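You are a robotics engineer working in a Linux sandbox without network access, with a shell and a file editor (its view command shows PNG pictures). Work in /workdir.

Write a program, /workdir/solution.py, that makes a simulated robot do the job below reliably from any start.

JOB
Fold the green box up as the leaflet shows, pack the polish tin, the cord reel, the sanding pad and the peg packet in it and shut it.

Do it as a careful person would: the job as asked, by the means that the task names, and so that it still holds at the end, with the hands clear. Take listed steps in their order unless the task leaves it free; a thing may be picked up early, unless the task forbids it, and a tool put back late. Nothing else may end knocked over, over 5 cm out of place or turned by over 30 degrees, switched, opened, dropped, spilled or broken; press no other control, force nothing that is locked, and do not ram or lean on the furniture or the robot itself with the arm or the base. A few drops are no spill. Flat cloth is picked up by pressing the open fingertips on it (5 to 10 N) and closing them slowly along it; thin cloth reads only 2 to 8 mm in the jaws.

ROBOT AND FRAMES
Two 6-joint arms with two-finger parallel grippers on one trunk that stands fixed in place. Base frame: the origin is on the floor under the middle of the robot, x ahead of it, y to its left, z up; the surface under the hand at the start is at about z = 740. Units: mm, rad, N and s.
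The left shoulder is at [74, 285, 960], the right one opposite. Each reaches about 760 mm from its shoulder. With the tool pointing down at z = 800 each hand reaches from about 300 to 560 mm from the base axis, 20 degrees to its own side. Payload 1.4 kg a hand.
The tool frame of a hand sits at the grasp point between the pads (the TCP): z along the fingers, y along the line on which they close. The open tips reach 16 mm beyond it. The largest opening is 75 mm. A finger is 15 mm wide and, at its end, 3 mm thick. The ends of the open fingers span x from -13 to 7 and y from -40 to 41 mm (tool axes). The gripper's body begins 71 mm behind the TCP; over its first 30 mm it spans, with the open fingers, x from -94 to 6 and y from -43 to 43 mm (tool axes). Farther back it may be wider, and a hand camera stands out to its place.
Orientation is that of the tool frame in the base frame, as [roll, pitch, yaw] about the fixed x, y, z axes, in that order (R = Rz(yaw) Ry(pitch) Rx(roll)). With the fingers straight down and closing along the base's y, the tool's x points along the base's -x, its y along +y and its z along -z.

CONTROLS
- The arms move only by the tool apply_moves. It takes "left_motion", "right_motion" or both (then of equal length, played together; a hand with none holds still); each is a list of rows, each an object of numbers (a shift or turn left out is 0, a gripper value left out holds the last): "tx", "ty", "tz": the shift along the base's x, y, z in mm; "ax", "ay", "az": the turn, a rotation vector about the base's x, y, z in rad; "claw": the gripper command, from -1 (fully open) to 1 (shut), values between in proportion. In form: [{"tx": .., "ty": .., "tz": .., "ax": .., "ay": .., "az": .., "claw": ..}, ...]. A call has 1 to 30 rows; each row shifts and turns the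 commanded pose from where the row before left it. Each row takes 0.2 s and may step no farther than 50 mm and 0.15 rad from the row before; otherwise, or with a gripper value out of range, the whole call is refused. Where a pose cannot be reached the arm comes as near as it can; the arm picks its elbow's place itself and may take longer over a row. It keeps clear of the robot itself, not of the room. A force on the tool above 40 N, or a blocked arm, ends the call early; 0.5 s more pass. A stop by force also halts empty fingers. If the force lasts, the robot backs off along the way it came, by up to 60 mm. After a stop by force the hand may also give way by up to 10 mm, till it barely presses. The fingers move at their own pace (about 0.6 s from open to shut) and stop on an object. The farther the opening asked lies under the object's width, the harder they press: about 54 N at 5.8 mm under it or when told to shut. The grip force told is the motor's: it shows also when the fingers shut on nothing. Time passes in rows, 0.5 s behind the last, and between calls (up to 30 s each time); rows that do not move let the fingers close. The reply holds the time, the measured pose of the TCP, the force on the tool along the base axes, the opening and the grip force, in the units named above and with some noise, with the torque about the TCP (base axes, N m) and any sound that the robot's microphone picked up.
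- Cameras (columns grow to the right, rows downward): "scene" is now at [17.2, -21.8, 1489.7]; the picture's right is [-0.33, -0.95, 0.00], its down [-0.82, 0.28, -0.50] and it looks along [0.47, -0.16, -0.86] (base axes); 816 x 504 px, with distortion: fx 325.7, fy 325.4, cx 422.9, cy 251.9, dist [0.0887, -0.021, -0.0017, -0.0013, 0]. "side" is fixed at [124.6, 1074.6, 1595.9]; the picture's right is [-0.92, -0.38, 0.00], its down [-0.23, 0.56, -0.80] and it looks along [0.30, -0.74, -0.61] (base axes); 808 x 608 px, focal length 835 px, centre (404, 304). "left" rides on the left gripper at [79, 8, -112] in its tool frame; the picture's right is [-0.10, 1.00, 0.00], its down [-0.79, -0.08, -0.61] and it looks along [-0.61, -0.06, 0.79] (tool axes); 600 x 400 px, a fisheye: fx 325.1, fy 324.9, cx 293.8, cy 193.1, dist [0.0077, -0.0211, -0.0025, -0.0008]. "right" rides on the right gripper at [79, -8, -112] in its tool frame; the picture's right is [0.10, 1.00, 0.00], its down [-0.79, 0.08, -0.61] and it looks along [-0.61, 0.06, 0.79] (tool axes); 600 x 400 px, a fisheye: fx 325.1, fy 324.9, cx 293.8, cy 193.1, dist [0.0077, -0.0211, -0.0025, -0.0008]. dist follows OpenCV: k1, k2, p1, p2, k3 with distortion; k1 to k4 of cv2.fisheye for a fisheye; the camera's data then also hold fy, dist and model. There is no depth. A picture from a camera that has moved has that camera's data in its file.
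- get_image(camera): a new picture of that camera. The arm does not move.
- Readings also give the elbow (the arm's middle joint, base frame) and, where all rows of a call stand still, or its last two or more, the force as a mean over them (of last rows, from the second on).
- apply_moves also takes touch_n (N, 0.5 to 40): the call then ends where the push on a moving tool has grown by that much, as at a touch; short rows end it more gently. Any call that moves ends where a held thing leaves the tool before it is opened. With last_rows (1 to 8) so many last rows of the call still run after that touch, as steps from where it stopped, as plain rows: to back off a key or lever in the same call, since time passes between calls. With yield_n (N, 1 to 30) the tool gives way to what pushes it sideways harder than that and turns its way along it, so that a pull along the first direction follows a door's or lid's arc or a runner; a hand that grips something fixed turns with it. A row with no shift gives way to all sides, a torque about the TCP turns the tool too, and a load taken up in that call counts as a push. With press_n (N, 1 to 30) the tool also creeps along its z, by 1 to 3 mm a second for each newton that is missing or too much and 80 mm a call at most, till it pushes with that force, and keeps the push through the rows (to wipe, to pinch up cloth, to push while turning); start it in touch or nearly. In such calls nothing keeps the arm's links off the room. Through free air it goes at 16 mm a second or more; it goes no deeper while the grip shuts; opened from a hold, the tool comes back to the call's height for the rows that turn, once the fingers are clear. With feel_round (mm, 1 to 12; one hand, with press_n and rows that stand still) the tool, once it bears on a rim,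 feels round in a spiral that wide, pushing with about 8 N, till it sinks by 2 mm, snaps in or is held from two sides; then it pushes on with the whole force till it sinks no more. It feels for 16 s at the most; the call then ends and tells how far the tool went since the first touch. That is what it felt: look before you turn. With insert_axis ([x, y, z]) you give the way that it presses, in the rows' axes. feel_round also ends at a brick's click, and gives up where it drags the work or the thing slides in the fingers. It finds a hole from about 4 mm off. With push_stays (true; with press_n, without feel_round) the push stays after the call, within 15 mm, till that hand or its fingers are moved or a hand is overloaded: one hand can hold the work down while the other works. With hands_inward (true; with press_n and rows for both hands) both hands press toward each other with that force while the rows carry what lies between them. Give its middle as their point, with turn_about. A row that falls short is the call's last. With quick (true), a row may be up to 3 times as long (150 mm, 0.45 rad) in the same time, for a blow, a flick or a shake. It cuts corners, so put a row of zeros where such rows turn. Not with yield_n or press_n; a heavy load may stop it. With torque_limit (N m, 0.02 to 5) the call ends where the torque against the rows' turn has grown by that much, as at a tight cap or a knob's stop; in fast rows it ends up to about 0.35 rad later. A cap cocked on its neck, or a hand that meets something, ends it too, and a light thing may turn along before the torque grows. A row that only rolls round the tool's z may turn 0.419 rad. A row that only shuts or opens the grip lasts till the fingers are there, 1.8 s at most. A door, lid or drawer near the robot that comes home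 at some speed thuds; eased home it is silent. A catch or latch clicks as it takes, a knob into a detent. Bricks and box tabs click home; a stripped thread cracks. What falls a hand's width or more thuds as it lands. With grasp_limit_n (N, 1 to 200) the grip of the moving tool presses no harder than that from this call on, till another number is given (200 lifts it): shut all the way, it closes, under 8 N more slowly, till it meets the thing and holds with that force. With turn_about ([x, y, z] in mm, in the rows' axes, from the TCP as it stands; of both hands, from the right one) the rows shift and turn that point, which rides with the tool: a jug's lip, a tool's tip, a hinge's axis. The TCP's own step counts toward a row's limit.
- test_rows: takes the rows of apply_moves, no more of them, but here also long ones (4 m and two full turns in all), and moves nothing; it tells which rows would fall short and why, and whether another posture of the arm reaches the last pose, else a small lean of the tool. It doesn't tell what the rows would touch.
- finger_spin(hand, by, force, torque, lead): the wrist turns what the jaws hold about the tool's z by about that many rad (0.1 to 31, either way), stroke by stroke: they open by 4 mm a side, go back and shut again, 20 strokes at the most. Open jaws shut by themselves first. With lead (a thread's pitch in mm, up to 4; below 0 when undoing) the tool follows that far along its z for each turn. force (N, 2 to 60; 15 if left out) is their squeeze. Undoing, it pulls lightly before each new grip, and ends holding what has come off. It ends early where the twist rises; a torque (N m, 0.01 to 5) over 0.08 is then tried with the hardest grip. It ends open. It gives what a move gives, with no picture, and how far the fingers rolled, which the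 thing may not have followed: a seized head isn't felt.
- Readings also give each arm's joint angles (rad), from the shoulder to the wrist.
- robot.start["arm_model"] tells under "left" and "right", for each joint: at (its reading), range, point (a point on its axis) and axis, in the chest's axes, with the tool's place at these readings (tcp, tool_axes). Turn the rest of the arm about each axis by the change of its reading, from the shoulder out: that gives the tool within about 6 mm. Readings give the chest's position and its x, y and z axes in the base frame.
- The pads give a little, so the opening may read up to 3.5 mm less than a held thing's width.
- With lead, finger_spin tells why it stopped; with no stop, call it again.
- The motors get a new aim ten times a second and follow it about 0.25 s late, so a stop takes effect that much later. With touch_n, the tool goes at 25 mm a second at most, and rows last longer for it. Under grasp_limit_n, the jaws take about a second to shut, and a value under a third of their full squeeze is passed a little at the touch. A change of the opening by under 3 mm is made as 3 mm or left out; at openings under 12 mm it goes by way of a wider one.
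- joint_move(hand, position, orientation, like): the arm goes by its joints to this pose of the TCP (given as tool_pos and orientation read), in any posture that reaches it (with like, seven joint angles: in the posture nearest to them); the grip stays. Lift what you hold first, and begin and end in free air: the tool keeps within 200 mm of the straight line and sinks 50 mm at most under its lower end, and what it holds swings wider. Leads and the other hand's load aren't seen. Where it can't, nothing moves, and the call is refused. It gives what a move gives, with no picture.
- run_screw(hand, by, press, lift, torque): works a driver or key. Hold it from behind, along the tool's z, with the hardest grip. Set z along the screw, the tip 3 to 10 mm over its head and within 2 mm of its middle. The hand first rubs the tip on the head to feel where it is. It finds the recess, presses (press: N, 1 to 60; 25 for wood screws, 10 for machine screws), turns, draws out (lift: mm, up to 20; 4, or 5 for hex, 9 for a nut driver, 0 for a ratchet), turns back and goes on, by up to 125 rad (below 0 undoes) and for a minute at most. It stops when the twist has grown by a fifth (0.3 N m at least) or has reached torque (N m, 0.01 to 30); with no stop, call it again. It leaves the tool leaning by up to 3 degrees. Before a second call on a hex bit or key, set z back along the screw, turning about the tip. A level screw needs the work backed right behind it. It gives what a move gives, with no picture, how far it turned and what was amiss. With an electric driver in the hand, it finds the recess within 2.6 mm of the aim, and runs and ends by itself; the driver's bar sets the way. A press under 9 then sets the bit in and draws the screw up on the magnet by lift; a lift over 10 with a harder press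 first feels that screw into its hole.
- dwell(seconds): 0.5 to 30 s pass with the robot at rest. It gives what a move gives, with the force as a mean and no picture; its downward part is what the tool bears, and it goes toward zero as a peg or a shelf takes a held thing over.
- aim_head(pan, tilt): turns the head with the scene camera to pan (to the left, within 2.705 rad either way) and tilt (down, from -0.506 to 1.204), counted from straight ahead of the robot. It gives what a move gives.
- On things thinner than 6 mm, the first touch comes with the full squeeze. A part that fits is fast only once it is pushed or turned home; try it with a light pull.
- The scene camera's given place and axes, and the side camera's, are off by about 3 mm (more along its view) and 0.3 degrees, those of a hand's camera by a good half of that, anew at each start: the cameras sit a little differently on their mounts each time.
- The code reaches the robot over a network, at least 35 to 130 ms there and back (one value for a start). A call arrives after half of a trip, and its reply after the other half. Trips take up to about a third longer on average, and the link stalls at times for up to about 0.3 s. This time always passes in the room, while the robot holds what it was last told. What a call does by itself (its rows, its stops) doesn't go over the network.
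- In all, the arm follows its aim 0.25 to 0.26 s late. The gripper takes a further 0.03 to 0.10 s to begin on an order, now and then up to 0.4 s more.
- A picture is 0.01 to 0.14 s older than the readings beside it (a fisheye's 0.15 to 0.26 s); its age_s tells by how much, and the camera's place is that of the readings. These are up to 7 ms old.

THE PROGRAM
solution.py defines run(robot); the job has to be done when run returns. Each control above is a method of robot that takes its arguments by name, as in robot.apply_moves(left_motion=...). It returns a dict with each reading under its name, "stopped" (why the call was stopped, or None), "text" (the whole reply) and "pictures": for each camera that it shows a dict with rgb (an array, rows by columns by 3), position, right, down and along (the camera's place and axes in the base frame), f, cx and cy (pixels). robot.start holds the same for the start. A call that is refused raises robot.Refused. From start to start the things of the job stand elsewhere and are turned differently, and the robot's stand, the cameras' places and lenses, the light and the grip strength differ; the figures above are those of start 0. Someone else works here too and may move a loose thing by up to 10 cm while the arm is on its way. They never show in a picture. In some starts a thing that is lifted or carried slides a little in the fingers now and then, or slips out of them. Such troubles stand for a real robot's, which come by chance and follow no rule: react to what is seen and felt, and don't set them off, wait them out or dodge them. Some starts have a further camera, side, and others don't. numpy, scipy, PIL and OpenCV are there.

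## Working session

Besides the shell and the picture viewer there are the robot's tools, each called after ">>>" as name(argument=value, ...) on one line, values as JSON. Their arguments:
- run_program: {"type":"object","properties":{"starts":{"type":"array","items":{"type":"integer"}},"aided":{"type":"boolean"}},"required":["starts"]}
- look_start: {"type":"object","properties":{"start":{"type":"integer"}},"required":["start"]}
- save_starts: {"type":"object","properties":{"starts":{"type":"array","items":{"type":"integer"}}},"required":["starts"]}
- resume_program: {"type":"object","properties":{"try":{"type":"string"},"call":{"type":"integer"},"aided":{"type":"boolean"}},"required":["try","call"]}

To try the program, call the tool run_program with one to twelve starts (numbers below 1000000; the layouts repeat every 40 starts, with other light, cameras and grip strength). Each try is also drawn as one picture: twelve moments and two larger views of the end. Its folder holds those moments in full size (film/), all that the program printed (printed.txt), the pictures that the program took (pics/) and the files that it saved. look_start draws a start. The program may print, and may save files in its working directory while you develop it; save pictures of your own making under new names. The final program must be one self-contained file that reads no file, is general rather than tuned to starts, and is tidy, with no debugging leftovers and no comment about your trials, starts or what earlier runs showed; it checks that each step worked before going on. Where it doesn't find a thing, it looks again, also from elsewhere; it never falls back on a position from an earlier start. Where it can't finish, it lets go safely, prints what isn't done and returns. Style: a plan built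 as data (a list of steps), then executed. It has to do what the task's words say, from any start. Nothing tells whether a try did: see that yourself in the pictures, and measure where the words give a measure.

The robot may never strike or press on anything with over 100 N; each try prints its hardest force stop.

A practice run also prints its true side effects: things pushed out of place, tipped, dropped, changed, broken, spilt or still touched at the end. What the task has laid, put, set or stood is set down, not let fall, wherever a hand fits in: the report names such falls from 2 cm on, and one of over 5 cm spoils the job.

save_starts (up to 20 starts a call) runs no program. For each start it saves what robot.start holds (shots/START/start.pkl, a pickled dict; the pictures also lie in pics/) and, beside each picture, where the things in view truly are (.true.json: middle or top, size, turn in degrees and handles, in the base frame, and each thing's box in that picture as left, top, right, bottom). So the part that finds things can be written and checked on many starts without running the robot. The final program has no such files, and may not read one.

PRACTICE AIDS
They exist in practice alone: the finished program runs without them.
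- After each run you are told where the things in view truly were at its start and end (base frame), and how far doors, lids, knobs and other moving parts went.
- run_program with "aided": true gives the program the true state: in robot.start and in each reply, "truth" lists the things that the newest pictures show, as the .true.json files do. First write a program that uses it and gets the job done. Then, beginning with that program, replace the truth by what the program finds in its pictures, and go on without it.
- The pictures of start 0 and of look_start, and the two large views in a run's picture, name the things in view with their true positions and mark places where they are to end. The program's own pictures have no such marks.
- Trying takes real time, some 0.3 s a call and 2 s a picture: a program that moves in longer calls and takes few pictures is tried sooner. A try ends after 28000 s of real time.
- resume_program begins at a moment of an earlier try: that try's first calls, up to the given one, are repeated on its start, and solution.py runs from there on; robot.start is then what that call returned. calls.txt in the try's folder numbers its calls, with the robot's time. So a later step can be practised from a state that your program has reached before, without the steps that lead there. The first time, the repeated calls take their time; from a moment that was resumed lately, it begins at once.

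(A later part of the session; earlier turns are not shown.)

>>> run_program(starts=[104,108,96,84,80,86,88,91,93,101,110,117], aided=true)

```text
start 104: the program ran to its end; ended at 1400 s after 710 calls; force stops 0; side effects: none; picture: runs/098_start104/film.png
truly, at the start (base frame, mm): green box middle [472.0, 317.0, 741.0], turned 171.0 degrees; polish tin middle [256.0, 90.0, 750.0], turned -178.0 degrees; green box inside top [472.0, 315.0, 743.0], turned 171.0 degrees; cord reel middle [423.0, -244.0, 751.0], turned -179.0 degrees; sanding pad middle [314.0, -86.0, 750.0], turned -56.0 degrees; peg packet middle [487.0, -90.0, 750.0], turned -105.0 degrees; green box lid flap middle [424.0, 4.0, 741.0], turned to 0.0 degrees (shut 90.0, open 0.0); green box right back ear middle [346.0, 225.0, 741.0], turned to 0.0 degrees (shut 90.0, open 0.0); green box right side middle [363.0, 334.0, 741.0], turned to 0.0 degrees (shut 90.0, open 0.0); green box right lid wing middle [339.0, 116.0, 741.0], turned to 0.0 degrees (shut 90.0, open 0.0); green box lid middle [439.0, 103.0, 741.0], turned to 0.0 degrees (shut 90.0, open 0.0); green box back wall middle [455.0, 208.0, 741.0], turned to -0.0 degrees (shut 90.0, open 0.0); green box left lid wing middle [538.0, 85.0, 741.0], turned to 0.0 degrees (shut 90.0, open 0.0); green box right front ear middle [380.0, 445.0, 741.0], turned to -0.0 degrees (shut 90.0, open 0.0); green box front wall middle [489.0, 427.0, 741.0], turned to -0.0 degrees (shut 90.0, open 0.0); green box left back ear middle [564.0, 191.0, 741.0], turned to 0.0 degrees (shut 90.0, open 0.0)
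truly, at the end (base frame, mm): green box middle [378.0, 10.0, 741.0], turned 1.0 degrees; polish tin middle [337.0, 42.0, 753.0], turned -177.0 degrees; green box inside top [378.0, 11.0, 743.0], turned 1.0 degrees; sanding pad middle [410.0, 45.0, 753.0], turned -2.0 degrees; peg packet middle [349.0, -33.0, 753.0], turned -180.0 degrees; green work shorts middle [452.0, -564.0, 768.0], its own corners (two of the hem, then the upper outer ends) [[509.0, -510.0, 741.0], [490.0, -659.0, 741.0], [444.0, -598.0, 764.0], [387.0, -426.0, 742.0]], the middle of its top edge [456.0, -485.0, 766.0], 22% lying open; green box left back ear middle [318.0, 92.0, 765.0], turned to 89.4 degrees (shut 90.0, open 0.0); green box back wall middle [377.0, 97.0, 766.0], turned to 87.4 degrees (shut 90.0, open 0.0); green box left front ear middle [322.0, -74.0, 765.0], turned to 89.6 degrees (shut 90.0, open 0.0); green box wall top middle [379.0, -74.0, 790.0], turned to 90.0 degrees (shut 90.0, open 0.0); green box front wall middle [379.0, -77.0, 766.0], turned to 89.4 degrees (shut 90.0, open 0.0); green box inner wall middle [379.0, -70.0, 766.0], turned to 89.2 degrees (shut 90.0, open 0.0); green box lid flap middle [379.0, -65.0, 770.0], turned to 87.2 degrees (shut 90.0, open 0.0); green box right back ear middle [436.0, 94.0, 765.0], turned to 89.5 degrees (shut 90.0, open 0.0); green box right front ear middle [436.0, -73.0, 765.0], turned to 89.6 degrees (shut 90.0, open 0.0); green box left lid wing middle [299.0, 13.0, 771.0], turned to 98.2 degrees (shut 90.0, open 0.0)
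truly, parts that move: green box lid flap turns from 90 (shut) to 0 (open) degrees: 0 at the start, 0 to 114.3 on the way, 87.2 at the end; green box right back ear turns from 90 (shut) to 0 (open) degrees: 0 at the start, -74.5 to 164.1 on the way, 89.5 at the end; green box right side turns from 90 (shut) to 0 (open) degrees: 0 at the start, 0 to 159.7 on the way, 91.1 at the end; green box right lid wing turns from 90 (shut) to 0 (open) degrees: 0 at the start, 0 to 165.4 on the way, 94.6 at the end; green box lid turns from 90 (shut) to 0 (open) degrees: 0 at the start, -0.7 to 92.4 on the way, 92.4 at the end; green box back wall turns from 90 (shut) to 0 (open) degrees: -0 at the start, -0.8 to 90.6 on the way, 87.4 at the end; green box left lid wing turns from 90 (shut) to 0 (open) degrees: 0 at the start, 0 to 172 on the way, 98.2 at the end; green box right front ear turns from 90 (shut) to 0 (open) degrees: -0 at the start, -74.5 to 155.2 on the way, 89.6 at the end

start 108: the program ran to its end; ended at 802 s after 439 calls; force stops 1, the hardest at 40 N; side effects: none; picture: runs/098_start108/film.png
truly, at the start (base frame, mm): green box middle [491.0, 174.0, 741.0], turned 3.0 degrees; polish tin middle [475.0, -63.0, 750.0], turned -75.0 degrees; green box inside top [491.0, 175.0, 743.0], turned 3.0 degrees; cord reel middle [475.0, -148.0, 751.0], turned 164.0 degrees; sanding pad middle [600.0, -210.0, 750.0], turned 0.0 degrees; peg packet middle [692.0, -67.0, 750.0], turned 105.0 degrees; green box left front ear middle [387.0, 56.0, 741.0], turned to -0.0 degrees (shut 90.0, open 0.0); green box left side middle [381.0, 168.0, 741.0], turned to 0.0 degrees (shut 90.0, open 0.0); green box left back ear middle [375.0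, 278.0, 741.0], turned to 0.0 degrees (shut 90.0, open 0.0); green box front wall middle [497.0, 63.0, 741.0], turned to -0.0 degrees (shut 90.0, open 0.0); green box wall top middle [498.0, 36.0, 741.0], turned to -0.0 degrees (shut 90.0, open 0.0); green box inner wall middle [500.0, 9.0, 741.0], turned to 0.0 degrees (shut 90.0, open 0.0); green box back wall middle [485.0, 284.0, 741.0], turned to -0.0 degrees (shut 90.0, open 0.0); green box left lid wing middle [379.0, 387.0, 741.0], turned to 0.0 degrees (shut 90.0, open 0.0); green box right front ear middle [608.0, 67.0, 741.0], turned to -0.0 degrees (shut 90.0, open 0.0); green box right side middle [602.0, 180.0, 741.0], turned to 0.0 degrees (shut 90.0, open 0.0)
truly, at the end (base frame, mm): green box middle [450.0, 144.0, 741.0], turned 1.0 degrees; polish tin middle [441.0, -374.0, 750.0], turned -75.0 degrees; green box inside top [450.0, 145.0, 743.0], turned 1.0 degrees; cord reel middle [442.0, -285.0, 751.0], turned 164.0 degrees; sanding pad middle [526.0, -283.0, 750.0], turned -2.0 degrees; peg packet middle [529.0, -373.0, 750.0], turned 0.0 degrees; green box right back ear middle [559.0, 256.0, 742.0], turned to 1.0 degrees (shut 90.0, open 0.0); green box right side middle [561.0, 146.0, 742.0], turned to 0.1 degrees (shut 90.0, open 0.0); green box back wall middle [448.0, 255.0, 742.0], turned to 0.0 degrees (shut 90.0, open 0.0); green box right lid wing middle [547.0, 365.0, 742.0], turned to 0.1 degrees (shut 90.0, open 0.0); green box right front ear middle [563.0, 33.0, 742.0], turned to 0.5 degrees (shut 90.0, open 0.0); green box lid middle [446.0, 360.0, 742.0], turned to -0.0 degrees (shut 90.0, open 0.0); green box front wall middle [452.0, 33.0, 742.0], turned to 0.2 degrees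 (shut 90.0, open 0.0); green box left back ear middle [351.0, 252.0, 763.0], turned to 0.2 degrees (shut 90.0, open 0.0); green box left side middle [353.0, 142.0, 763.0], turned to 64.1 degrees (shut 90.0, open 0.0); green box wall top middle [453.0, 6.0, 742.0], turned to -0.0 degrees (shut 90.0, open 0.0)
truly, parts that move: green box left front ear turns from 90 (shut) to 0 (open) degrees: -0 at the start, -0 to -0 on the way, -0 at the end; green box left side turns from 90 (shut) to 0 (open) degrees: 0 at the start, 0 to 115.6 on the way, 64.1 at the end; green box left back ear turns from 90 (shut) to 0 (open) degrees: 0 at the start, 0 to 0.3 on the way, 0.2 at the end; green box front wall turns from 90 (shut) to 0 (open) degrees: -0 at the start, -0 to 0.4 on the way, 0.2 at the end; green box wall top turns from 90 (shut) to 0 (open) degrees: -0 at the start, -0 to -0 on the way, -0 at the end; green box inner wall turns from 90 (shut) to 0 (open) degrees: 0 at the start, 0 to 0 on the way, -0 at the end; green box back wall turns from 90 (shut) to 0 (open) degrees: -0 at the start, -0.1 to 0.3 on the way, 0 at the end; green box left lid wing turns from 90 (shut) to 0 (open) degrees: 0 at the start, 0 to 0 on the way, 0 at the end

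start 96: the program ran to its end; ended at 1416 s after 754 calls; force stops 0; side effects: none; picture: runs/098_start96/film.png
truly, at the start (base frame, mm): green box middle [333.0, 174.0, 741.0], turned -13.0 degrees; polish tin middle [330.0, -79.0, 750.0], turned 138.0 degrees; green box inside top [333.0, 176.0, 743.0], turned -13.0 degrees; cord reel middle [392.0, -190.0, 751.0], turned -136.0 degrees; sanding pad middle [490.0, -65.0, 750.0], turned -12.0 degrees; peg packet middle [615.0, -132.0, 750.0], turned -173.0 degrees; green box front wall middle [307.0, 66.0, 741.0], turned to -0.0 degrees (shut 90.0, open 0.0); green box wall top middle [301.0, 40.0, 741.0], turned to -0.0 degrees (shut 90.0, open 0.0); green box inner wall middle [295.0, 14.0, 741.0], turned to 0.0 degrees (shut 90.0, open 0.0); green box left front ear middle [199.0, 91.0, 741.0], turned to -0.0 degrees (shut 90.0, open 0.0); green box left side middle [225.0, 200.0, 741.0], turned to 0.0 degrees (shut 90.0, open 0.0); green box right front ear middle [414.0, 39.0, 741.0], turned to -0.0 degrees (shut 90.0, open 0.0); green box right side middle [441.0, 149.0, 741.0], turned to 0.0 degrees (shut 90.0, open 0.0); green box back wall middle [359.0, 282.0, 741.0], turned to -0.0 degrees (shut 90.0, open 0.0); green box left back ear middle [251.0, 307.0, 741.0], turned to 0.0 degrees (shut 90.0, open 0.0); green box right back ear middle [466.0, 256.0, 741.0], turned to 0.0 degrees (shut 90.0, open 0.0)
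truly, at the end (base frame, mm): green box middle [380.0, 14.0, 741.0], turned 0.0 degrees; polish tin middle [338.0, 51.0, 753.0], turned 140.0 degrees; green box inside top [379.0, 16.0, 743.0], turned 0.0 degrees; cord reel middle [416.0, -20.0, 754.0], turned -135.0 degrees; sanding pad middle [409.0, 52.0, 753.0], turned -2.0 degrees; peg packet middle [343.0, -25.0, 753.0], turned -179.0 degrees; green work shorts middle [452.0, -614.0, 768.0], its own corners (two of the hem, then the upper outer ends) [[509.0, -560.0, 741.0], [490.0, -709.0, 741.0], [444.0, -649.0, 764.0], [387.0, -476.0, 742.0]], the middle of its top edge [455.0, -535.0, 766.0], 22% lying open; green box left back ear middle [319.0, 97.0, 766.0], turned to 89.4 degrees (shut 90.0, open 0.0); green box back wall middle [379.0, 102.0, 766.0], turned to 87.4 degrees (shut 90.0, open 0.0); green box left front ear middle [323.0, -70.0, 766.0], turned to 89.6 degrees (shut 90.0, open 0.0); green box wall top middle [380.0, -69.0, 789.0], turned to 93.4 degrees (shut 90.0, open 0.0); green box front wall middle [380.0, -73.0, 766.0], turned to 89.4 degrees (shut 90.0, open 0.0); green box right back ear middle [438.0, 98.0, 765.0], turned to 89.5 degrees (shut 90.0, open 0.0); green box inner wall middle [380.0, -66.0, 765.0], turned to 85.7 degrees (shut 90.0, open 0.0); green box lid flap middle [380.0, -61.0, 770.0], turned to 87.1 degrees (shut 90.0, open 0.0); green box right front ear middle [437.0, -69.0, 765.0], turned to 89.6 degrees (shut 90.0, open 0.0)
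truly, parts that move: green box front wall turns from 90 (shut) to 0 (open) degrees: -0 at the start, -0.2 to 90.5 on the way, 89.4 at the end; green box wall top turns from 90 (shut) to 0 (open) degrees: -0 at the start, -0 to 106 on the way, 93.4 at the end; green box inner wall turns from 90 (shut) to 0 (open) degrees: 0 at the start, -1.4 to 109.6 on the way, 85.7 at the end; green box left front ear turns from 90 (shut) to 0 (open) degrees: -0 at the start, -71.1 to 148.7 on the way, 89.6 at the end; green box left side turns from 90 (shut) to 0 (open) degrees: 0 at the start, -0.3 to 158.7 on the way, 89.6 at the end; green box right front ear turns from 90 (shut) to 0 (open) degrees: -0 at the start, -73.5 to 155 on the way, 89.6 at the end; green box right side turns from 90 (shut) to 0 (open) degrees: 0 at the start, 0 to 159.5 on the way, 91.3 at the end; green box back wall turns from 90 (shut) to 0 (open) degrees: -0 at the start, -0.2 to 90.6 on the way, 87.4 at the end

start 84: the program ran to its end; ended at 1897 s after 1009 calls; force stops 5, the hardest at 40 N; side effects: kit box lid is still touched; picture: runs/098_start84/film.png
truly, at the start (base frame, mm): green box middle [446.0, 99.0, 741.0], turned 24.0 degrees; polish tin middle [434.0, -201.0, 750.0], turned -57.0 degrees; green box inside top [445.0, 101.0, 743.0], turned 24.0 degrees; cord reel middle [648.0, -217.0, 751.0], turned -11.0 degrees; sanding pad middle [558.0, -149.0, 750.0], turned -65.0 degrees; peg packet middle [492.0, -350.0, 750.0], turned 159.0 degrees; green box left side middle [345.0, 55.0, 741.0], turned to 0.0 degrees (shut 90.0, open 0.0); green box left back ear middle [301.0, 156.0, 741.0], turned to 0.0 degrees (shut 90.0, open 0.0); green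 box left front ear middle [390.0, -48.0, 741.0], turned to -0.0 degrees (shut 90.0, open 0.0); green box back wall middle [402.0, 201.0, 741.0], turned to -0.0 degrees (shut 90.0, open 0.0); green box left lid wing middle [266.0, 260.0, 741.0], turned to 0.0 degrees (shut 90.0, open 0.0); green box front wall middle [490.0, -2.0, 741.0], turned to -0.0 degrees (shut 90.0, open 0.0); green box wall top middle [501.0, -27.0, 741.0], turned to -0.0 degrees (shut 90.0, open 0.0); green box inner wall middle [512.0, -52.0, 741.0], turned to -0.0 degrees (shut 90.0, open 0.0); green box lid middle [359.0, 297.0, 741.0], turned to -0.0 degrees (shut 90.0, open 0.0); green box right side middle [547.0, 144.0, 741.0], turned to 0.0 degrees (shut 90.0, open 0.0)
truly, at the end (base frame, mm): green box middle [398.0, 15.0, 741.0], turned -3.0 degrees; polish tin middle [355.0, 54.0, 753.0], turned -59.0 degrees; green box inside top [398.0, 17.0, 743.0], turned -3.0 degrees; cord reel middle [432.0, -21.0, 754.0], turned -10.0 degrees; sanding pad middle [432.0, 56.0, 753.0], turned -2.0 degrees; peg packet middle [361.0, -20.0, 753.0], turned 177.0 degrees; green box back wall middle [402.0, 102.0, 766.0], turned to 88.9 degrees (shut 90.0, open 0.0); green box left back ear middle [343.0, 100.0, 765.0], turned to 92.8 degrees (shut 90.0, open 0.0); green box lid middle [399.0, 22.0, 802.0], turned to 82.0 degrees (shut 90.0, open 0.0); green box right back ear middle [461.0, 94.0, 765.0], turned to 93.1 degrees (shut 90.0, open 0.0); green box lid flap middle [394.0, -70.0, 800.0], turned to 62.4 degrees (shut 90.0, open 0.0); green box wall top middle [394.0, -68.0, 789.0], turned to 91.9 degrees (shut 90.0, open 0.0); green box left lid wing middle [319.0, 20.0, 785.0],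 turned to 98.1 degrees (shut 90.0, open 0.0); green box right lid wing middle [477.0, 12.0, 785.0], turned to 98.6 degrees (shut 90.0, open 0.0); green box front wall middle [394.0, -71.0, 766.0], turned to 89.4 degrees (shut 90.0, open 0.0); green box left side middle [312.0, 20.0, 766.0], turned to 90.6 degrees (shut 90.0, open 0.0)
truly, parts that move: green box left side turns from 90 (shut) to 0 (open) degrees: 0 at the start, 0 to 158.9 on the way, 90.6 at the end; green box left back ear turns from 90 (shut) to 0 (open) degrees: 0 at the start, -71.7 to 163.5 on the way, 92.8 at the end; green box left front ear turns from 90 (shut) to 0 (open) degrees: -0 at the start, -71.7 to 153.8 on the way, 89.6 at the end; green box back wall turns from 90 (shut) to 0 (open) degrees: -0 at the start, -0.2 to 90.6 on the way, 88.9 at the end; green box left lid wing turns from 90 (shut) to 0 (open) degrees: 0 at the start, 0 to 172 on the way, 98.1 at the end; green box front wall turns from 90 (shut) to 0 (open) degrees: -0 at the start, -1.5 to 90.5 on the way, 89.4 at the end; green box wall top turns from 90 (shut) to 0 (open) degrees: -0 at the start, -0 to 101.3 on the way, 91.9 at the end; green box inner wall turns from 90 (shut) to 0 (open) degrees: -0 at the start, -2.7 to 110.7 on the way, 87.2 at the end

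start 80: the program ran to its end; ended at 1571 s after 830 calls; force stops 5, the hardest at 40 N; side effects: none; picture: runs/098_start80/film.png
truly, at the start (base frame, mm): green box middle [491.0, 34.0, 741.0], turned 16.0 degrees; polish tin middle [300.0, -296.0, 750.0], turned -79.0 degrees; green box inside top [491.0, 36.0, 743.0], turned 16.0 degrees; cord reel middle [340.0, -143.0, 751.0], turned 71.0 degrees; sanding pad middle [564.0, -209.0, 750.0], turned -50.0 degrees; peg packet middle [408.0, -226.0, 750.0], turned 135.0 degrees; green box left back ear middle [354.0, 109.0, 741.0], turned to 0.0 degrees (shut 90.0, open 0.0); green box left side middle [385.0, 3.0, 741.0], turned to 0.0 degrees (shut 90.0, open 0.0); green box left lid wing middle [333.0, 216.0, 741.0], turned to 0.0 degrees (shut 90.0, open 0.0); green box left front ear middle [417.0, -105.0, 741.0], turned to -0.0 degrees (shut 90.0, open 0.0); green box back wall middle [460.0, 141.0, 741.0], turned to -0.0 degrees (shut 90.0, open 0.0); green box lid middle [430.0, 242.0, 741.0], turned to 0.0 degrees (shut 90.0, open 0.0); green box front wall middle [523.0, -72.0, 741.0], turned to -0.0 degrees (shut 90.0, open 0.0); green box inner wall middle [538.0, -124.0, 741.0], turned to 0.0 degrees (shut 90.0, open 0.0); green box wall top middle [530.0, -98.0, 741.0], turned to -0.0 degrees (shut 90.0, open 0.0); green box right back ear middle [566.0, 171.0, 741.0], turned to 0.0 degrees (shut 90.0, open 0.0)
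truly, at the end (base frame, mm): green box middle [397.0, 16.0, 741.0], turned 4.0 degrees; green box inside top [397.0, 18.0, 743.0], turned 4.0 degrees; cord reel middle [439.0, -15.0, 754.0], turned 75.0 degrees; sanding pad middle [424.0, 56.0, 753.0], turned 3.0 degrees; peg packet middle [369.0, -23.0, 753.0], turned -177.0 degrees; green box left back ear middle [332.0, 96.0, 766.0], turned to 89.4 degrees (shut 90.0, open 0.0); green box back wall middle [392.0, 104.0, 766.0], turned to 87.4 degrees (shut 90.0, open 0.0); green work shorts middle [502.0, -664.0, 768.0], its own corners (two of the hem, then the upper outer ends) [[559.0, -610.0, 741.0], [540.0, -759.0, 741.0], [494.0, -699.0, 764.0], [437.0, -526.0, 742.0]], the middle of its top edge [505.0, -585.0, 766.0], 22% lying open; green box left front ear middle [345.0, -71.0, 766.0], turned to 89.6 degrees (shut 90.0, open 0.0); green box right back ear middle [451.0, 103.0, 765.0], turned to 89.5 degrees (shut 90.0, open 0.0); green box wall top middle [402.0, -67.0, 789.0], turned to 92.1 degrees (shut 90.0, open 0.0); green box front wall middle [403.0, -70.0, 766.0], turned to 89.4 degrees (shut 90.0, open 0.0); green box inner wall middle [402.0, -63.0, 766.0], turned to 87.1 degrees (shut 90.0, open 0.0); green box lid flap middle [402.0, -59.0, 771.0], turned to 87.3 degrees (shut 90.0, open 0.0); green box left lid wing middle [318.0, 15.0, 772.0], turned to 98.4 degrees (shut 90.0, open 0.0); green box right front ear middle [459.0, -63.0, 765.0], turned to 89.6 degrees (shut 90.0, open 0.0)
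truly, parts that move: green box left back ear turns from 90 (shut) to 0 (open) degrees: 0 at the start, -72 to 160 on the way, 89.4 at the end; green box left side turns from 90 (shut) to 0 (open) degrees: 0 at the start, 0 to 159 on the way, 89.5 at the end; green box left lid wing turns from 90 (shut) to 0 (open) degrees: 0 at the start, 0 to 172 on the way, 98.4 at the end; green box left front ear turns from 90 (shut) to 0 (open) degrees: -0 at the start, -72 to 149.4 on the way, 89.6 at the end; green box back wall turns from 90 (shut) to 0 (open) degrees: -0 at the start, -0.3 to 90.6 on the way, 87.4 at the end; green box lid turns from 90 (shut) to 0 (open) degrees: 0 at the start, -0.8 to 92.3 on the way, 92.3 at the end; green box front wall turns from 90 (shut) to 0 (open) degrees: -0 at the start, -0.2 to 90.5 on the way, 89.4 at the end; green box inner wall turns from 90 (shut) to 0 (open) degrees: 0 at the start, -1.4 to 112.9 on the way, 87.1 at the end

start 86: the program ran to its end; ended at 1436 s after 797 calls; force stops 1, the hardest at 40 N; side effects: none; picture: runs/098_start86/film.png
truly, at the start (base frame, mm): green box middle [383.0, 77.0, 741.0], turned 28.0 degrees; polish tin middle [250.0, -130.0, 750.0], turned 57.0 degrees; green box inside top [382.0, 78.0, 743.0], turned 28.0 degrees; cord reel middle [215.0, -272.0, 751.0], turned -100.0 degrees; sanding pad middle [416.0, -280.0, 750.0], turned 69.0 degrees; peg packet middle [334.0, -244.0, 750.0], turned -111.0 degrees; green box left side middle [285.0, 25.0, 741.0], turned to 0.0 degrees (shut 90.0, open 0.0); green box left front ear middle [338.0, -74.0, 741.0], turned to -0.0 degrees (shut 90.0, open 0.0); green box left back ear middle [233.0,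 122.0, 741.0], turned to 0.0 degrees (shut 90.0, open 0.0); green box front wall middle [435.0, -21.0, 741.0], turned to -0.0 degrees (shut 90.0, open 0.0); green box wall top middle [448.0, -45.0, 741.0], turned to -0.0 degrees (shut 90.0, open 0.0); green box inner wall middle [460.0, -69.0, 741.0], turned to 0.0 degrees (shut 90.0, open 0.0); green box back wall middle [331.0, 175.0, 741.0], turned to -0.0 degrees (shut 90.0, open 0.0); green box left lid wing middle [191.0, 223.0, 741.0], turned to 0.0 degrees (shut 90.0, open 0.0); green box right side middle [480.0, 129.0, 741.0], turned to 0.0 degrees (shut 90.0, open 0.0); green box right front ear middle [533.0, 29.0, 741.0], turned to -0.0 degrees (shut 90.0, open 0.0)
truly, at the end (base frame, mm): green box middle [380.0, 5.0, 741.0], turned 2.0 degrees; polish tin middle [330.0, 35.0, 753.0], turned 120.0 degrees; green box inside top [380.0, 7.0, 743.0], turned 2.0 degrees; cord reel middle [418.0, -30.0, 754.0], turned -97.0 degrees; sanding pad middle [401.0, 41.0, 753.0], turned 1.0 degrees; peg packet middle [344.0, -35.0, 753.0], turned -178.0 degrees; green work shorts middle [402.0, -664.0, 768.0], its own corners (two of the hem, then the upper outer ends) [[459.0, -610.0, 741.0], [440.0, -759.0, 741.0], [394.0, -698.0, 764.0], [337.0, -526.0, 742.0]], the middle of its top edge [406.0, -585.0, 766.0], 22% lying open; green box left back ear middle [317.0, 86.0, 766.0], turned to 89.4 degrees (shut 90.0, open 0.0); green box back wall middle [376.0, 93.0, 766.0], turned to 87.4 degrees (shut 90.0, open 0.0); green box left front ear middle [325.0, -80.0, 766.0], turned to 89.6 degrees (shut 90.0, open 0.0); green box wall top middle [383.0, -78.0, 789.0], turned to 92.8 degrees (shut 90.0, open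 0.0); green box front wall middle [383.0, -82.0, 766.0], turned to 89.4 degrees (shut 90.0, open 0.0); green box right back ear middle [436.0, 91.0, 765.0], turned to 89.4 degrees (shut 90.0, open 0.0); green box inner wall middle [383.0, -75.0, 766.0], turned to 86.3 degrees (shut 90.0, open 0.0); green box lid flap middle [382.0, -70.0, 770.0], turned to 87.1 degrees (shut 90.0, open 0.0); green box right front ear middle [440.0, -76.0, 765.0], turned to 89.6 degrees (shut 90.0, open 0.0)
truly, parts that move: green box left side turns from 90 (shut) to 0 (open) degrees: 0 at the start, 0 to 158 on the way, 89.7 at the end; green box left front ear turns from 90 (shut) to 0 (open) degrees: -0 at the start, -69.1 to 141.7 on the way, 89.6 at the end; green box left back ear turns from 90 (shut) to 0 (open) degrees: 0 at the start, -69.1 to 163.3 on the way, 89.4 at the end; green box front wall turns from 90 (shut) to 0 (open) degrees: -0 at the start, -0.2 to 90.5 on the way, 89.4 at the end; green box wall top turns from 90 (shut) to 0 (open) degrees: -0 at the start, -0 to 106.5 on the way, 92.8 at the end; green box inner wall turns from 90 (shut) to 0 (open) degrees: 0 at the start, -1.4 to 110.2 on the way, 86.3 at the end; green box back wall turns from 90 (shut) to 0 (open) degrees: -0 at the start, -0.5 to 90.6 on the way, 87.4 at the end; green box left lid wing turns from 90 (shut) to 0 (open) degrees: 0 at the start, 0 to 164.2 on the way, 93.3 at the end

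start 88: the program ran to its end; ended at 1797 s after 984 calls; force stops 5, the hardest at 40 N; side effects: kit box lid is still touched; picture: runs/098_start88/film.png
truly, at the start (base frame, mm): green box middle [384.0, -27.0, 741.0], turned 3.0 degrees; polish tin middle [382.0, -287.0, 750.0], turned 178.0 degrees; green box inside top [384.0, -25.0, 743.0], turned 3.0 degrees; cord reel middle [547.0, -278.0, 751.0], turned 79.0 degrees; sanding pad middle [291.0, -368.0, 750.0], turned -25.0 degrees; peg packet middle [245.0, -227.0, 750.0], turned 78.0 degrees; green box left side middle [274.0, -33.0, 741.0], turned to 0.0 degrees (shut 90.0, open 0.0); green box left back ear middle [269.0, 78.0, 741.0], turned to 0.0 degrees (shut 90.0, open 0.0); green box left front ear middle [280.0, -145.0, 741.0], turned to -0.0 degrees (shut 90.0, open 0.0); green box back wall middle [379.0, 84.0, 741.0], turned to -0.0 degrees (shut 90.0, open 0.0); green box front wall middle [390.0, -138.0, 741.0], turned to -0.0 degrees (shut 90.0, open 0.0); green box wall top middle [391.0, -165.0, 741.0], turned to -0.0 degrees (shut 90.0, open 0.0); green box inner wall middle [393.0, -192.0, 741.0], turned to 0.0 degrees (shut 90.0, open 0.0); green box left lid wing middle [273.0, 187.0, 741.0], turned to 0.0 degrees (shut 90.0, open 0.0); green box right side middle [495.0, -22.0, 741.0], turned to 0.0 degrees (shut 90.0, open 0.0); green box lid middle [374.0, 189.0, 741.0], turned to 0.0 degrees (shut 90.0, open 0.0)
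truly, at the end (base frame, mm): green box middle [375.0, 2.0, 741.0], turned 1.0 degrees; polish tin middle [332.0, 34.0, 753.0], turned 180.0 degrees; green box inside top [375.0, 3.0, 743.0], turned 1.0 degrees; cord reel middle [413.0, -34.0, 754.0], turned 81.0 degrees; sanding pad middle [401.0, 37.0, 753.0], turned -1.0 degrees; peg packet middle [347.0, -40.0, 753.0], turned 1.0 degrees; green box back wall middle [373.0, 90.0, 766.0], turned to 86.7 degrees (shut 90.0, open 0.0); green box left back ear middle [314.0, 83.0, 766.0], turned to 91.3 degrees (shut 90.0, open 0.0); green box lid middle [375.0, 11.0, 804.0], turned to 83.2 degrees (shut 90.0, open 0.0); green box right back ear middle [432.0, 85.0, 765.0], turned to 92.3 degrees (shut 90.0, open 0.0); green box lid flap middle [377.0, -82.0, 804.0], turned to 57.9 degrees (shut 90.0, open 0.0); green box wall top middle [377.0, -82.0, 789.0], turned to 92.7 degrees (shut 90.0, open 0.0); green box left lid wing middle [296.0, 3.0, 786.0], turned to 98.0 degrees (shut 90.0, open 0.0); green box right lid wing middle [454.0, 6.0, 786.0], turned to 99.5 degrees (shut 90.0, open 0.0); green box front wall middle [377.0, -85.0, 766.0], turned to 89.4 degrees (shut 90.0, open 0.0); green box inner wall middle [377.0, -78.0, 766.0], turned to 86.5 degrees (shut 90.0, open 0.0)
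truly, parts that move: green box left side turns from 90 (shut) to 0 (open) degrees: 0 at the start, 0 to 158.7 on the way, 89.5 at the end; green box left back ear turns from 90 (shut) to 0 (open) degrees: 0 at the start, -71.1 to 161.8 on the way, 91.3 at the end; green box left front ear turns from 90 (shut) to 0 (open) degrees: -0 at the start, -71.1 to 147.3 on the way, 89.6 at the end; green box back wall turns from 90 (shut) to 0 (open) degrees: -0 at the start, -0.4 to 90.6 on the way, 86.7 at the end; green box front wall turns from 90 (shut) to 0 (open) degrees: -0 at the start, -0.2 to 90.5 on the way, 89.4 at the end; green box wall top turns from 90 (shut) to 0 (open) degrees: -0 at the start, -0 to 102.9 on the way, 92.7 at the end; green box inner wall turns from 90 (shut) to 0 (open) degrees: 0 at the start, -0.9 to 109.4 on the way, 86.5 at the end; green box left lid wing turns from 90 (shut) to 0 (open) degrees: 0 at the start, 0 to 172 on the way, 98 at the end

start 91: the program ran to its end; ended at 1499 s after 771 calls; force stops 1, the hardest at 40 N; side effects: none; picture: runs/098_start91/film.png
truly, at the start (base frame, mm): green box middle [435.0, 162.0, 741.0], turned -2.0 degrees; polish tin middle [428.0, -104.0, 750.0], turned 8.0 degrees; green box inside top [435.0, 163.0, 743.0], turned -2.0 degrees; cord reel middle [600.0, -43.0, 751.0], turned 142.0 degrees; sanding pad middle [294.0, -196.0, 750.0], turned 88.0 degrees; peg packet middle [391.0, -188.0, 750.0], turned -38.0 degrees; green box left front ear middle [321.0, 53.0, 741.0], turned to -0.0 degrees (shut 90.0, open 0.0); green box left side middle [324.0, 165.0, 741.0], turned to 0.0 degrees (shut 90.0, open 0.0); green box front wall middle [431.0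, 51.0, 741.0], turned to -0.0 degrees (shut 90.0, open 0.0); green box wall top middle [430.0, 24.0, 741.0], turned to -0.0 degrees (shut 90.0, open 0.0); green box inner wall middle [429.0, -3.0, 741.0], turned to 0.0 degrees (shut 90.0, open 0.0); green box left back ear middle [328.0, 275.0, 741.0], turned to 0.0 degrees (shut 90.0, open 0.0); green box back wall middle [438.0, 272.0, 741.0], turned to -0.0 degrees (shut 90.0, open 0.0); green box right front ear middle [542.0, 46.0, 741.0], turned to -0.0 degrees (shut 90.0, open 0.0); green box right side middle [545.0, 158.0, 741.0], turned to 0.0 degrees (shut 90.0, open 0.0); green box left lid wing middle [341.0, 384.0, 741.0], turned to 0.0 degrees (shut 90.0, open 0.0)
truly, at the end (base frame, mm): green box middle [387.0, 14.0, 741.0], turned 0.0 degrees; polish tin middle [345.0, 45.0, 753.0], turned 10.0 degrees; green box inside top [387.0, 16.0, 743.0], turned 0.0 degrees; cord reel middle [426.0, -23.0, 754.0], turned 144.0 degrees; sanding pad middle [422.0, 51.0, 753.0], turned 3.0 degrees; peg packet middle [360.0, -28.0, 753.0], turned 1.0 degrees; green work shorts middle [502.0, -614.0, 768.0], its own corners (two of the hem, then the upper outer ends) [[559.0, -560.0, 741.0], [540.0, -709.0, 741.0], [494.0, -649.0, 764.0], [437.0, -476.0, 742.0]], the middle of its top edge [505.0, -535.0, 766.0], 22% lying open; green box left back ear middle [327.0, 97.0, 766.0], turned to 89.4 degrees (shut 90.0, open 0.0); green box back wall middle [386.0, 102.0, 766.0], turned to 87.4 degrees (shut 90.0, open 0.0); green box left front ear middle [330.0, -70.0, 766.0], turned to 89.6 degrees (shut 90.0, open 0.0); green box wall top middle [388.0, -70.0, 789.0], turned to 92.4 degrees (shut 90.0, open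 0.0); green box right back ear middle [446.0, 98.0, 765.0], turned to 89.4 degrees (shut 90.0, open 0.0); green box front wall middle [388.0, -73.0, 766.0], turned to 89.4 degrees (shut 90.0, open 0.0); green box inner wall middle [388.0, -66.0, 766.0], turned to 86.7 degrees (shut 90.0, open 0.0); green box lid flap middle [388.0, -61.0, 771.0], turned to 87.2 degrees (shut 90.0, open 0.0); green box right front ear middle [445.0, -69.0, 765.0], turned to 89.6 degrees (shut 90.0, open 0.0)
truly, parts that move: green box left front ear turns from 90 (shut) to 0 (open) degrees: -0 at the start, -76 to 145.1 on the way, 89.6 at the end; green box left side turns from 90 (shut) to 0 (open) degrees: 0 at the start, -0.2 to 160.1 on the way, 89.7 at the end; green box front wall turns from 90 (shut) to 0 (open) degrees: -0 at the start, -0.2 to 90.5 on the way, 89.4 at the end; green box wall top turns from 90 (shut) to 0 (open) degrees: -0 at the start, -0 to 101.6 on the way, 92.4 at the end; green box inner wall turns from 90 (shut) to 0 (open) degrees: 0 at the start, -1.3 to 111.3 on the way, 86.7 at the end; green box left back ear turns from 90 (shut) to 0 (open) degrees: 0 at the start, -75.9 to 157.5 on the way, 89.4 at the end; green box back wall turns from 90 (shut) to 0 (open) degrees: -0 at the start, -0.3 to 90.6 on the way, 87.4 at the end; green box right front ear turns from 90 (shut) to 0 (open) degrees: -0 at the start, -74.8 to 159 on the way, 89.6 at the end

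start 93: the program ran to its end; ended at 1546 s after 813 calls; force stops 2, the hardest at 40 N; side effects: none; picture: runs/098_start93/film.png
truly, at the start (base frame, mm): green box middle [482.0, 62.0, 741.0], turned 2.0 degrees; polish tin middle [298.0, -70.0, 750.0], turned -24.0 degrees; green box inside top [482.0, 63.0, 743.0], turned 2.0 degrees; cord reel middle [610.0, -256.0, 751.0], turned 70.0 degrees; sanding pad middle [426.0, -243.0, 750.0], turned -154.0 degrees; peg packet middle [326.0, -269.0, 750.0], turned -68.0 degrees; green box left side middle [371.0, 57.0, 741.0], turned to 0.0 degrees (shut 90.0, open 0.0); green box left front ear middle [376.0, -55.0, 741.0], turned to -0.0 degrees (shut 90.0, open 0.0); green box left back ear middle [367.0, 167.0, 741.0], turned to 0.0 degrees (shut 90.0, open 0.0); green box inner wall middle [488.0, -103.0, 741.0], turned to 0.0 degrees (shut 90.0, open 0.0); green box front wall middle [486.0, -49.0, 741.0], turned to -0.0 degrees (shut 90.0, open 0.0); green box wall top middle [487.0, -77.0, 741.0], turned to -0.0 degrees (shut 90.0, open 0.0); green box back wall middle [477.0, 172.0, 741.0], turned to -0.0 degrees (shut 90.0, open 0.0); green box left lid wing middle [372.0, 277.0, 741.0], turned to 0.0 degrees (shut 90.0, open 0.0); green box right side middle [592.0, 66.0, 741.0], turned to 0.0 degrees (shut 90.0, open 0.0); green box lid middle [473.0, 278.0, 741.0], turned to 0.0 degrees (shut 90.0, open 0.0)
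truly, at the end (base frame, mm): green box middle [377.0, -7.0, 741.0], turned 3.0 degrees; polish tin middle [327.0, 24.0, 753.0], turned -21.0 degrees; green box inside top [377.0, -6.0, 743.0], turned 3.0 degrees; cord reel middle [415.0, -38.0, 754.0], turned 74.0 degrees; sanding pad middle [407.0, 31.0, 753.0], turned -177.0 degrees; peg packet middle [347.0, -46.0, 753.0], turned 3.0 degrees; green box left front ear middle [325.0, -94.0, 766.0], turned to 89.6 degrees (shut 90.0, open 0.0); green box wall top middle [382.0, -91.0, 789.0], turned to 92.3 degrees (shut 90.0, open 0.0); green work shorts middle [502.0, -664.0, 768.0], its own corners (two of the hem, then the upper outer ends) [[559.0, -610.0, 741.0], [540.0, -759.0, 741.0], [494.0, -699.0, 764.0], [437.0, -526.0, 742.0]], the middle of its top edge [505.0, -585.0, 766.0], 22% lying open; green box front wall middle [382.0, -94.0, 766.0], turned to 89.4 degrees (shut 90.0, open 0.0); green box left back ear middle [313.0, 72.0, 766.0], turned to 89.4 degrees (shut 90.0, open 0.0); green box back wall middle [372.0, 80.0, 766.0], turned to 87.4 degrees (shut 90.0, open 0.0); green box inner wall middle [382.0, -87.0, 766.0], turned to 86.9 degrees (shut 90.0, open 0.0); green box lid flap middle [382.0, -82.0, 771.0], turned to 87.2 degrees (shut 90.0, open 0.0); green box right back ear middle [431.0, 80.0, 765.0], turned to 89.4 degrees (shut 90.0, open 0.0); green box right front ear middle [439.0, -87.0, 765.0], turned to 89.6 degrees (shut 90.0, open 0.0)
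truly, parts that move: green box left side turns from 90 (shut) to 0 (open) degrees: 0 at the start, 0 to 158.9 on the way, 89.6 at the end; green box left front ear turns from 90 (shut) to 0 (open) degrees: -0 at the start, -71.8 to 147.6 on the way, 89.6 at the end; green box left back ear turns from 90 (shut) to 0 (open) degrees: 0 at the start, -71.7 to 162.6 on the way, 89.4 at the end; green box inner wall turns from 90 (shut) to 0 (open) degrees: 0 at the start, -1.4 to 111.8 on the way, 86.9 at the end; green box front wall turns from 90 (shut) to 0 (open) degrees: -0 at the start, -0.2 to 90.5 on the way, 89.4 at the end; green box wall top turns from 90 (shut) to 0 (open) degrees: -0 at the start, -0 to 104.2 on the way, 92.3 at the end; green box back wall turns from 90 (shut) to 0 (open) degrees: -0 at the start, -0.2 to 90.6 on the way, 87.4 at the end; green box left lid wing turns from 90 (shut) to 0 (open) degrees: 0 at the start, 0 to 167.9 on the way, 96.5 at the end

start 101: the program ran to its end; ended at 1691 s after 873 calls; force stops 0; side effects: none; picture: runs/098_start101/film.png
truly, at the start (base frame, mm): green box middle [374.0, 194.0, 741.0], turned 6.0 degrees; polish tin middle [371.0, -110.0, 750.0], turned 78.0 degrees; green box inside top [374.0, 196.0, 743.0], turned 6.0 degrees; cord reel middle [430.0, -260.0, 751.0], turned -53.0 degrees; sanding pad middle [504.0, -109.0, 750.0], turned -105.0 degrees; peg packet middle [566.0, -244.0, 750.0], turned -134.0 degrees; green box left front ear middle [276.0, 70.0, 741.0], turned to -0.0 degrees (shut 90.0, open 0.0); green box front wall middle [386.0, 84.0, 741.0], turned to -0.0 degrees (shut 90.0, open 0.0); green box wall top middle [389.0, 57.0, 741.0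], turned to -0.0 degrees (shut 90.0, open 0.0); green box inner wall middle [392.0, 30.0, 741.0], turned to 0.0 degrees (shut 90.0, open 0.0); green box left side middle [264.0, 182.0, 741.0], turned to 0.0 degrees (shut 90.0, open 0.0); green box right front ear middle [496.0, 94.0, 741.0], turned to -0.0 degrees (shut 90.0, open 0.0); green box right side middle [484.0, 206.0, 741.0], turned to 0.0 degrees (shut 90.0, open 0.0); green box left back ear middle [253.0, 292.0, 741.0], turned to 0.0 degrees (shut 90.0, open 0.0); green box back wall middle [362.0, 304.0, 741.0], turned to -0.0 degrees (shut 90.0, open 0.0); green box right back ear middle [472.0, 315.0, 741.0], turned to 0.0 degrees (shut 90.0, open 0.0)
truly, at the end (base frame, mm): green box middle [387.0, 1.0, 741.0], turned -1.0 degrees; polish tin middle [347.0, 35.0, 753.0], turned 78.0 degrees; green box inside top [387.0, 3.0, 743.0], turned -1.0 degrees; cord reel middle [426.0, -35.0, 754.0], turned -53.0 degrees; sanding pad middle [418.0, 37.0, 753.0], turned -180.0 degrees; peg packet middle [353.0, -34.0, 753.0], turned 179.0 degrees; green work shorts middle [452.0, -614.0, 768.0], its own corners (two of the hem, then the upper outer ends) [[509.0, -560.0, 741.0], [490.0, -709.0, 741.0], [444.0, -649.0, 764.0], [387.0, -476.0, 742.0]], the middle of its top edge [455.0, -535.0, 766.0], 22% lying open; green box left back ear middle [329.0, 86.0, 765.0], turned to 89.4 degrees (shut 90.0, open 0.0); green box left front ear middle [329.0, -81.0, 765.0], turned to 89.6 degrees (shut 90.0, open 0.0); green box wall top middle [386.0, -82.0, 789.0], turned to 92.2 degrees (shut 90.0, open 0.0); green box back wall middle [389.0, 89.0, 766.0], turned to 87.4 degrees (shut 90.0, open 0.0);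 green box front wall middle [386.0, -85.0, 766.0], turned to 89.4 degrees (shut 90.0, open 0.0); green box inner wall middle [386.0, -78.0, 766.0], turned to 86.9 degrees (shut 90.0, open 0.0); green box lid flap middle [386.0, -74.0, 771.0], turned to 87.2 degrees (shut 90.0, open 0.0); green box right back ear middle [448.0, 84.0, 766.0], turned to 89.6 degrees (shut 90.0, open 0.0); green box right front ear middle [443.0, -83.0, 766.0], turned to 89.6 degrees (shut 90.0, open 0.0)
truly, parts that move: green box left front ear turns from 90 (shut) to 0 (open) degrees: -0 at the start, -48.4 to 147 on the way, 89.6 at the end; green box front wall turns from 90 (shut) to 0 (open) degrees: -0 at the start, -0.3 to 90.5 on the way, 89.4 at the end; green box wall top turns from 90 (shut) to 0 (open) degrees: -0 at the start, -0 to 103 on the way, 92.2 at the end; green box inner wall turns from 90 (shut) to 0 (open) degrees: 0 at the start, -1.3 to 112.6 on the way, 86.9 at the end; green box left side turns from 90 (shut) to 0 (open) degrees: 0 at the start, 0 to 152.3 on the way, 90 at the end; green box right front ear turns from 90 (shut) to 0 (open) degrees: -0 at the start, -74.3 to 154.7 on the way, 89.6 at the end; green box right side turns from 90 (shut) to 0 (open) degrees: 0 at the start, 0 to 159.7 on the way, 89.8 at the end; green box left back ear turns from 90 (shut) to 0 (open) degrees: 0 at the start, -48.3 to 160 on the way, 89.4 at the end

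start 110: the program ran to its end; ended at 1519 s after 811 calls; force stops 1, the hardest at 40 N; side effects: none; picture: runs/098_start110/film.png
truly, at the start (base frame, mm): green box middle [479.0, 206.0, 741.0], turned 7.0 degrees; polish tin middle [424.0, -168.0, 750.0], turned 14.0 degrees; green box inside top [479.0, 208.0, 743.0], turned 7.0 degrees; cord reel middle [422.0, -314.0, 751.0], turned 176.0 degrees; sanding pad middle [593.0, -200.0, 750.0], turned -36.0 degrees; peg packet middle [405.0, -64.0, 750.0], turned -78.0 degrees; green box left front ear middle [383.0, 81.0, 741.0], turned to -0.0 degrees (shut 90.0, open 0.0); green box left side middle [369.0, 192.0, 741.0], turned to 0.0 degrees (shut 90.0, open 0.0); green box front wall middle [493.0, 96.0, 741.0], turned to -0.0 degrees (shut 90.0, open 0.0); green box wall top middle [496.0, 69.0, 741.0], turned to -0.0 degrees (shut 90.0, open 0.0); green box left back ear middle [355.0, 302.0, 741.0], turned to 0.0 degrees (shut 90.0, open 0.0); green box inner wall middle [499.0, 42.0, 741.0], turned to 0.0 degrees (shut 90.0, open 0.0); green box back wall middle [465.0, 316.0, 741.0], turned to -0.0 degrees (shut 90.0, open 0.0); green box right front ear middle [603.0, 108.0, 741.0], turned to -0.0 degrees (shut 90.0, open 0.0); green box right side middle [589.0, 220.0, 741.0], turned to 0.0 degrees (shut 90.0, open 0.0); green box left lid wing middle [352.0, 411.0, 741.0], turned to 0.0 degrees (shut 90.0, open 0.0)
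truly, at the end (base frame, mm): green box middle [402.0, 11.0, 741.0], turned 1.0 degrees; polish tin middle [362.0, 45.0, 753.0], turned 14.0 degrees; green box inside top [402.0, 12.0, 743.0], turned 1.0 degrees; cord reel middle [441.0, -23.0, 754.0], turned 177.0 degrees; sanding pad middle [433.0, 48.0, 753.0], turned -1.0 degrees; peg packet middle [373.0, -26.0, 753.0], turned -180.0 degrees; green box left back ear middle [341.0, 93.0, 766.0], turned to 89.4 degrees (shut 90.0, open 0.0); green box back wall middle [400.0, 98.0, 766.0], turned to 87.4 degrees (shut 90.0, open 0.0); green box left front ear middle [346.0, -74.0, 766.0], turned to 89.6 degrees (shut 90.0, open 0.0); green box wall top middle [403.0, -73.0, 789.0], turned to 92.1 degrees (shut 90.0, open 0.0); green box front wall middle [403.0, -76.0, 766.0], turned to 89.4 degrees (shut 90.0, open 0.0); green work shorts middle [552.0, -664.0, 768.0], its own corners (two of the hem, then the upper outer ends) [[609.0, -610.0, 741.0], [590.0, -759.0, 741.0], [544.0, -699.0, 764.0], [487.0, -526.0, 742.0]], the middle of its top edge [555.0, -585.0, 766.0], 22% lying open; green box right back ear middle [459.0, 95.0, 765.0], turned to 89.5 degrees (shut 90.0, open 0.0); green box inner wall middle [403.0, -69.0, 766.0], turned to 87.0 degrees (shut 90.0, open 0.0); green box lid flap middle [403.0, -65.0, 771.0], turned to 87.2 degrees (shut 90.0, open 0.0); green box right front ear middle [460.0, -72.0, 765.0], turned to 89.6 degrees (shut 90.0, open 0.0)
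truly, parts that move: green box left front ear turns from 90 (shut) to 0 (open) degrees: -0 at the start, -73.2 to 151.1 on the way, 89.6 at the end; green box left side turns from 90 (shut) to 0 (open) degrees: 0 at the start, 0 to 159.2 on the way, 89.8 at the end; green box front wall turns from 90 (shut) to 0 (open) degrees: -0 at the start, -0.2 to 90.5 on the way, 89.4 at the end; green box wall top turns from 90 (shut) to 0 (open) degrees: -0 at the start, -0 to 104.6 on the way, 92.1 at the end; green box left back ear turns from 90 (shut) to 0 (open) degrees: 0 at the start, -73.1 to 160.8 on the way, 89.4 at the end; green box inner wall turns from 90 (shut) to 0 (open) degrees: 0 at the start, -1.4 to 111.7 on the way, 87 at the end; green box back wall turns from 90 (shut) to 0 (open) degrees: -0 at the start, -0.2 to 90.5 on the way, 87.4 at the end; green box right front ear turns from 90 (shut) to 0 (open) degrees: -0 at the start, -77.1 to 150.4 on the way, 89.6 at the end

start 117: the program ran to its end; ended at 1456 s after 784 calls; force stops 1, the hardest at 40 N; side effects: none; picture: runs/098_start117/film.png
truly, at the start (base frame, mm): green box middle [383.0, 223.0, 741.0], turned -23.0 degrees; polish tin middle [478.0, -340.0, 750.0], turned 12.0 degrees; green box inside top [384.0, 224.0, 743.0], turned -23.0 degrees; cord reel middle [303.0, -109.0, 751.0], turned -36.0 degrees; sanding pad middle [526.0, -156.0, 750.0], turned 37.0 degrees; peg packet middle [390.0, -97.0, 750.0], turned 14.0 degrees; green box wall top middle [330.0, 95.0, 741.0], turned to -0.0 degrees (shut 90.0, open 0.0); green box inner wall middle [320.0, 70.0, 741.0], turned to 0.0 degrees (shut 90.0, open 0.0); green box front wall middle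 [341.0, 120.0, 741.0], turned to -0.0 degrees (shut 90.0, open 0.0); green box left front ear middle [238.0, 161.0, 741.0], turned to -0.0 degrees (shut 90.0, open 0.0); green box right front ear middle [442.0, 76.0, 741.0], turned to -0.0 degrees (shut 90.0, open 0.0); green box left side middle [281.0, 265.0, 741.0], turned to 0.0 degrees (shut 90.0, open 0.0); green box right side middle [486.0, 180.0, 741.0], turned to 0.0 degrees (shut 90.0, open 0.0); green box back wall middle [426.0, 325.0, 741.0], turned to -0.0 degrees (shut 90.0, open 0.0); green box left back ear middle [324.0, 367.0, 741.0], turned to 0.0 degrees (shut 90.0, open 0.0); green box right back ear middle [528.0, 282.0, 741.0], turned to 0.0 degrees (shut 90.0, open 0.0)
truly, at the end (base frame, mm): green box middle [383.0, -2.0, 741.0], turned 2.0 degrees; polish tin middle [340.0, 29.0, 753.0], turned 13.0 degrees; green box inside top [383.0, -1.0, 743.0], turned 2.0 degrees; sanding pad middle [414.0, 34.0, 753.0], turned -1.0 degrees; peg packet middle [354.0, -44.0, 753.0], turned 2.0 degrees; green work shorts middle [502.0, -664.0, 768.0], its own corners (two of the hem, then the upper outer ends) [[559.0, -610.0, 741.0], [540.0, -759.0, 741.0], [494.0, -699.0, 764.0], [437.0, -526.0, 742.0]], the middle of its top edge [505.0, -585.0, 766.0], 22% lying open; green box left back ear middle [321.0, 79.0, 765.0], turned to 89.4 degrees (shut 90.0, open 0.0); green box left front ear middle [328.0, -87.0, 765.0], turned to 89.6 degrees (shut 90.0, open 0.0); green box back wall middle [380.0, 85.0, 766.0], turned to 87.3 degrees (shut 90.0, open 0.0); green box wall top middle [385.0, -86.0, 789.0], turned to 92.2 degrees (shut 90.0, open 0.0); green box front wall middle [386.0, -89.0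, 766.0], turned to 89.4 degrees (shut 90.0, open 0.0); green box inner wall middle [385.0, -82.0, 766.0], turned to 86.9 degrees (shut 90.0, open 0.0); green box lid flap middle [385.0, -78.0, 771.0], turned to 87.1 degrees (shut 90.0, open 0.0); green box right back ear middle [439.0, 83.0, 765.0], turned to 89.5 degrees (shut 90.0, open 0.0); green box right front ear middle [442.0, -84.0, 765.0], turned to 89.6 degrees (shut 90.0, open 0.0); green box left lid wing middle [300.0, -1.0, 771.0], turned to 87.9 degrees (shut 90.0, open 0.0)
truly, parts that move: green box wall top turns from 90 (shut) to 0 (open) degrees: -0 at the start, -0 to 105 on the way, 92.2 at the end; green box inner wall turns from 90 (shut) to 0 (open) degrees: 0 at the start, -0.8 to 111.7 on the way, 86.9 at the end; green box front wall turns from 90 (shut) to 0 (open) degrees: -0 at the start, -0.2 to 90.5 on the way, 89.4 at the end; green box left front ear turns from 90 (shut) to 0 (open) degrees: -0 at the start, -75.5 to 147.8 on the way, 89.6 at the end; green box right front ear turns from 90 (shut) to 0 (open) degrees: -0 at the start, -75.8 to 153.4 on the way, 89.6 at the end; green box left side turns from 90 (shut) to 0 (open) degrees: 0 at the start, 0 to 159.9 on the way, 90.5 at the end; green box right side turns from 90 (shut) to 0 (open) degrees: 0 at the start, 0 to 160.1 on the way, 91.3 at the end; green box back wall turns from 90 (shut) to 0 (open) degrees: -0 at the start, -0.3 to 90.5 on the way, 87.3 at the end
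```

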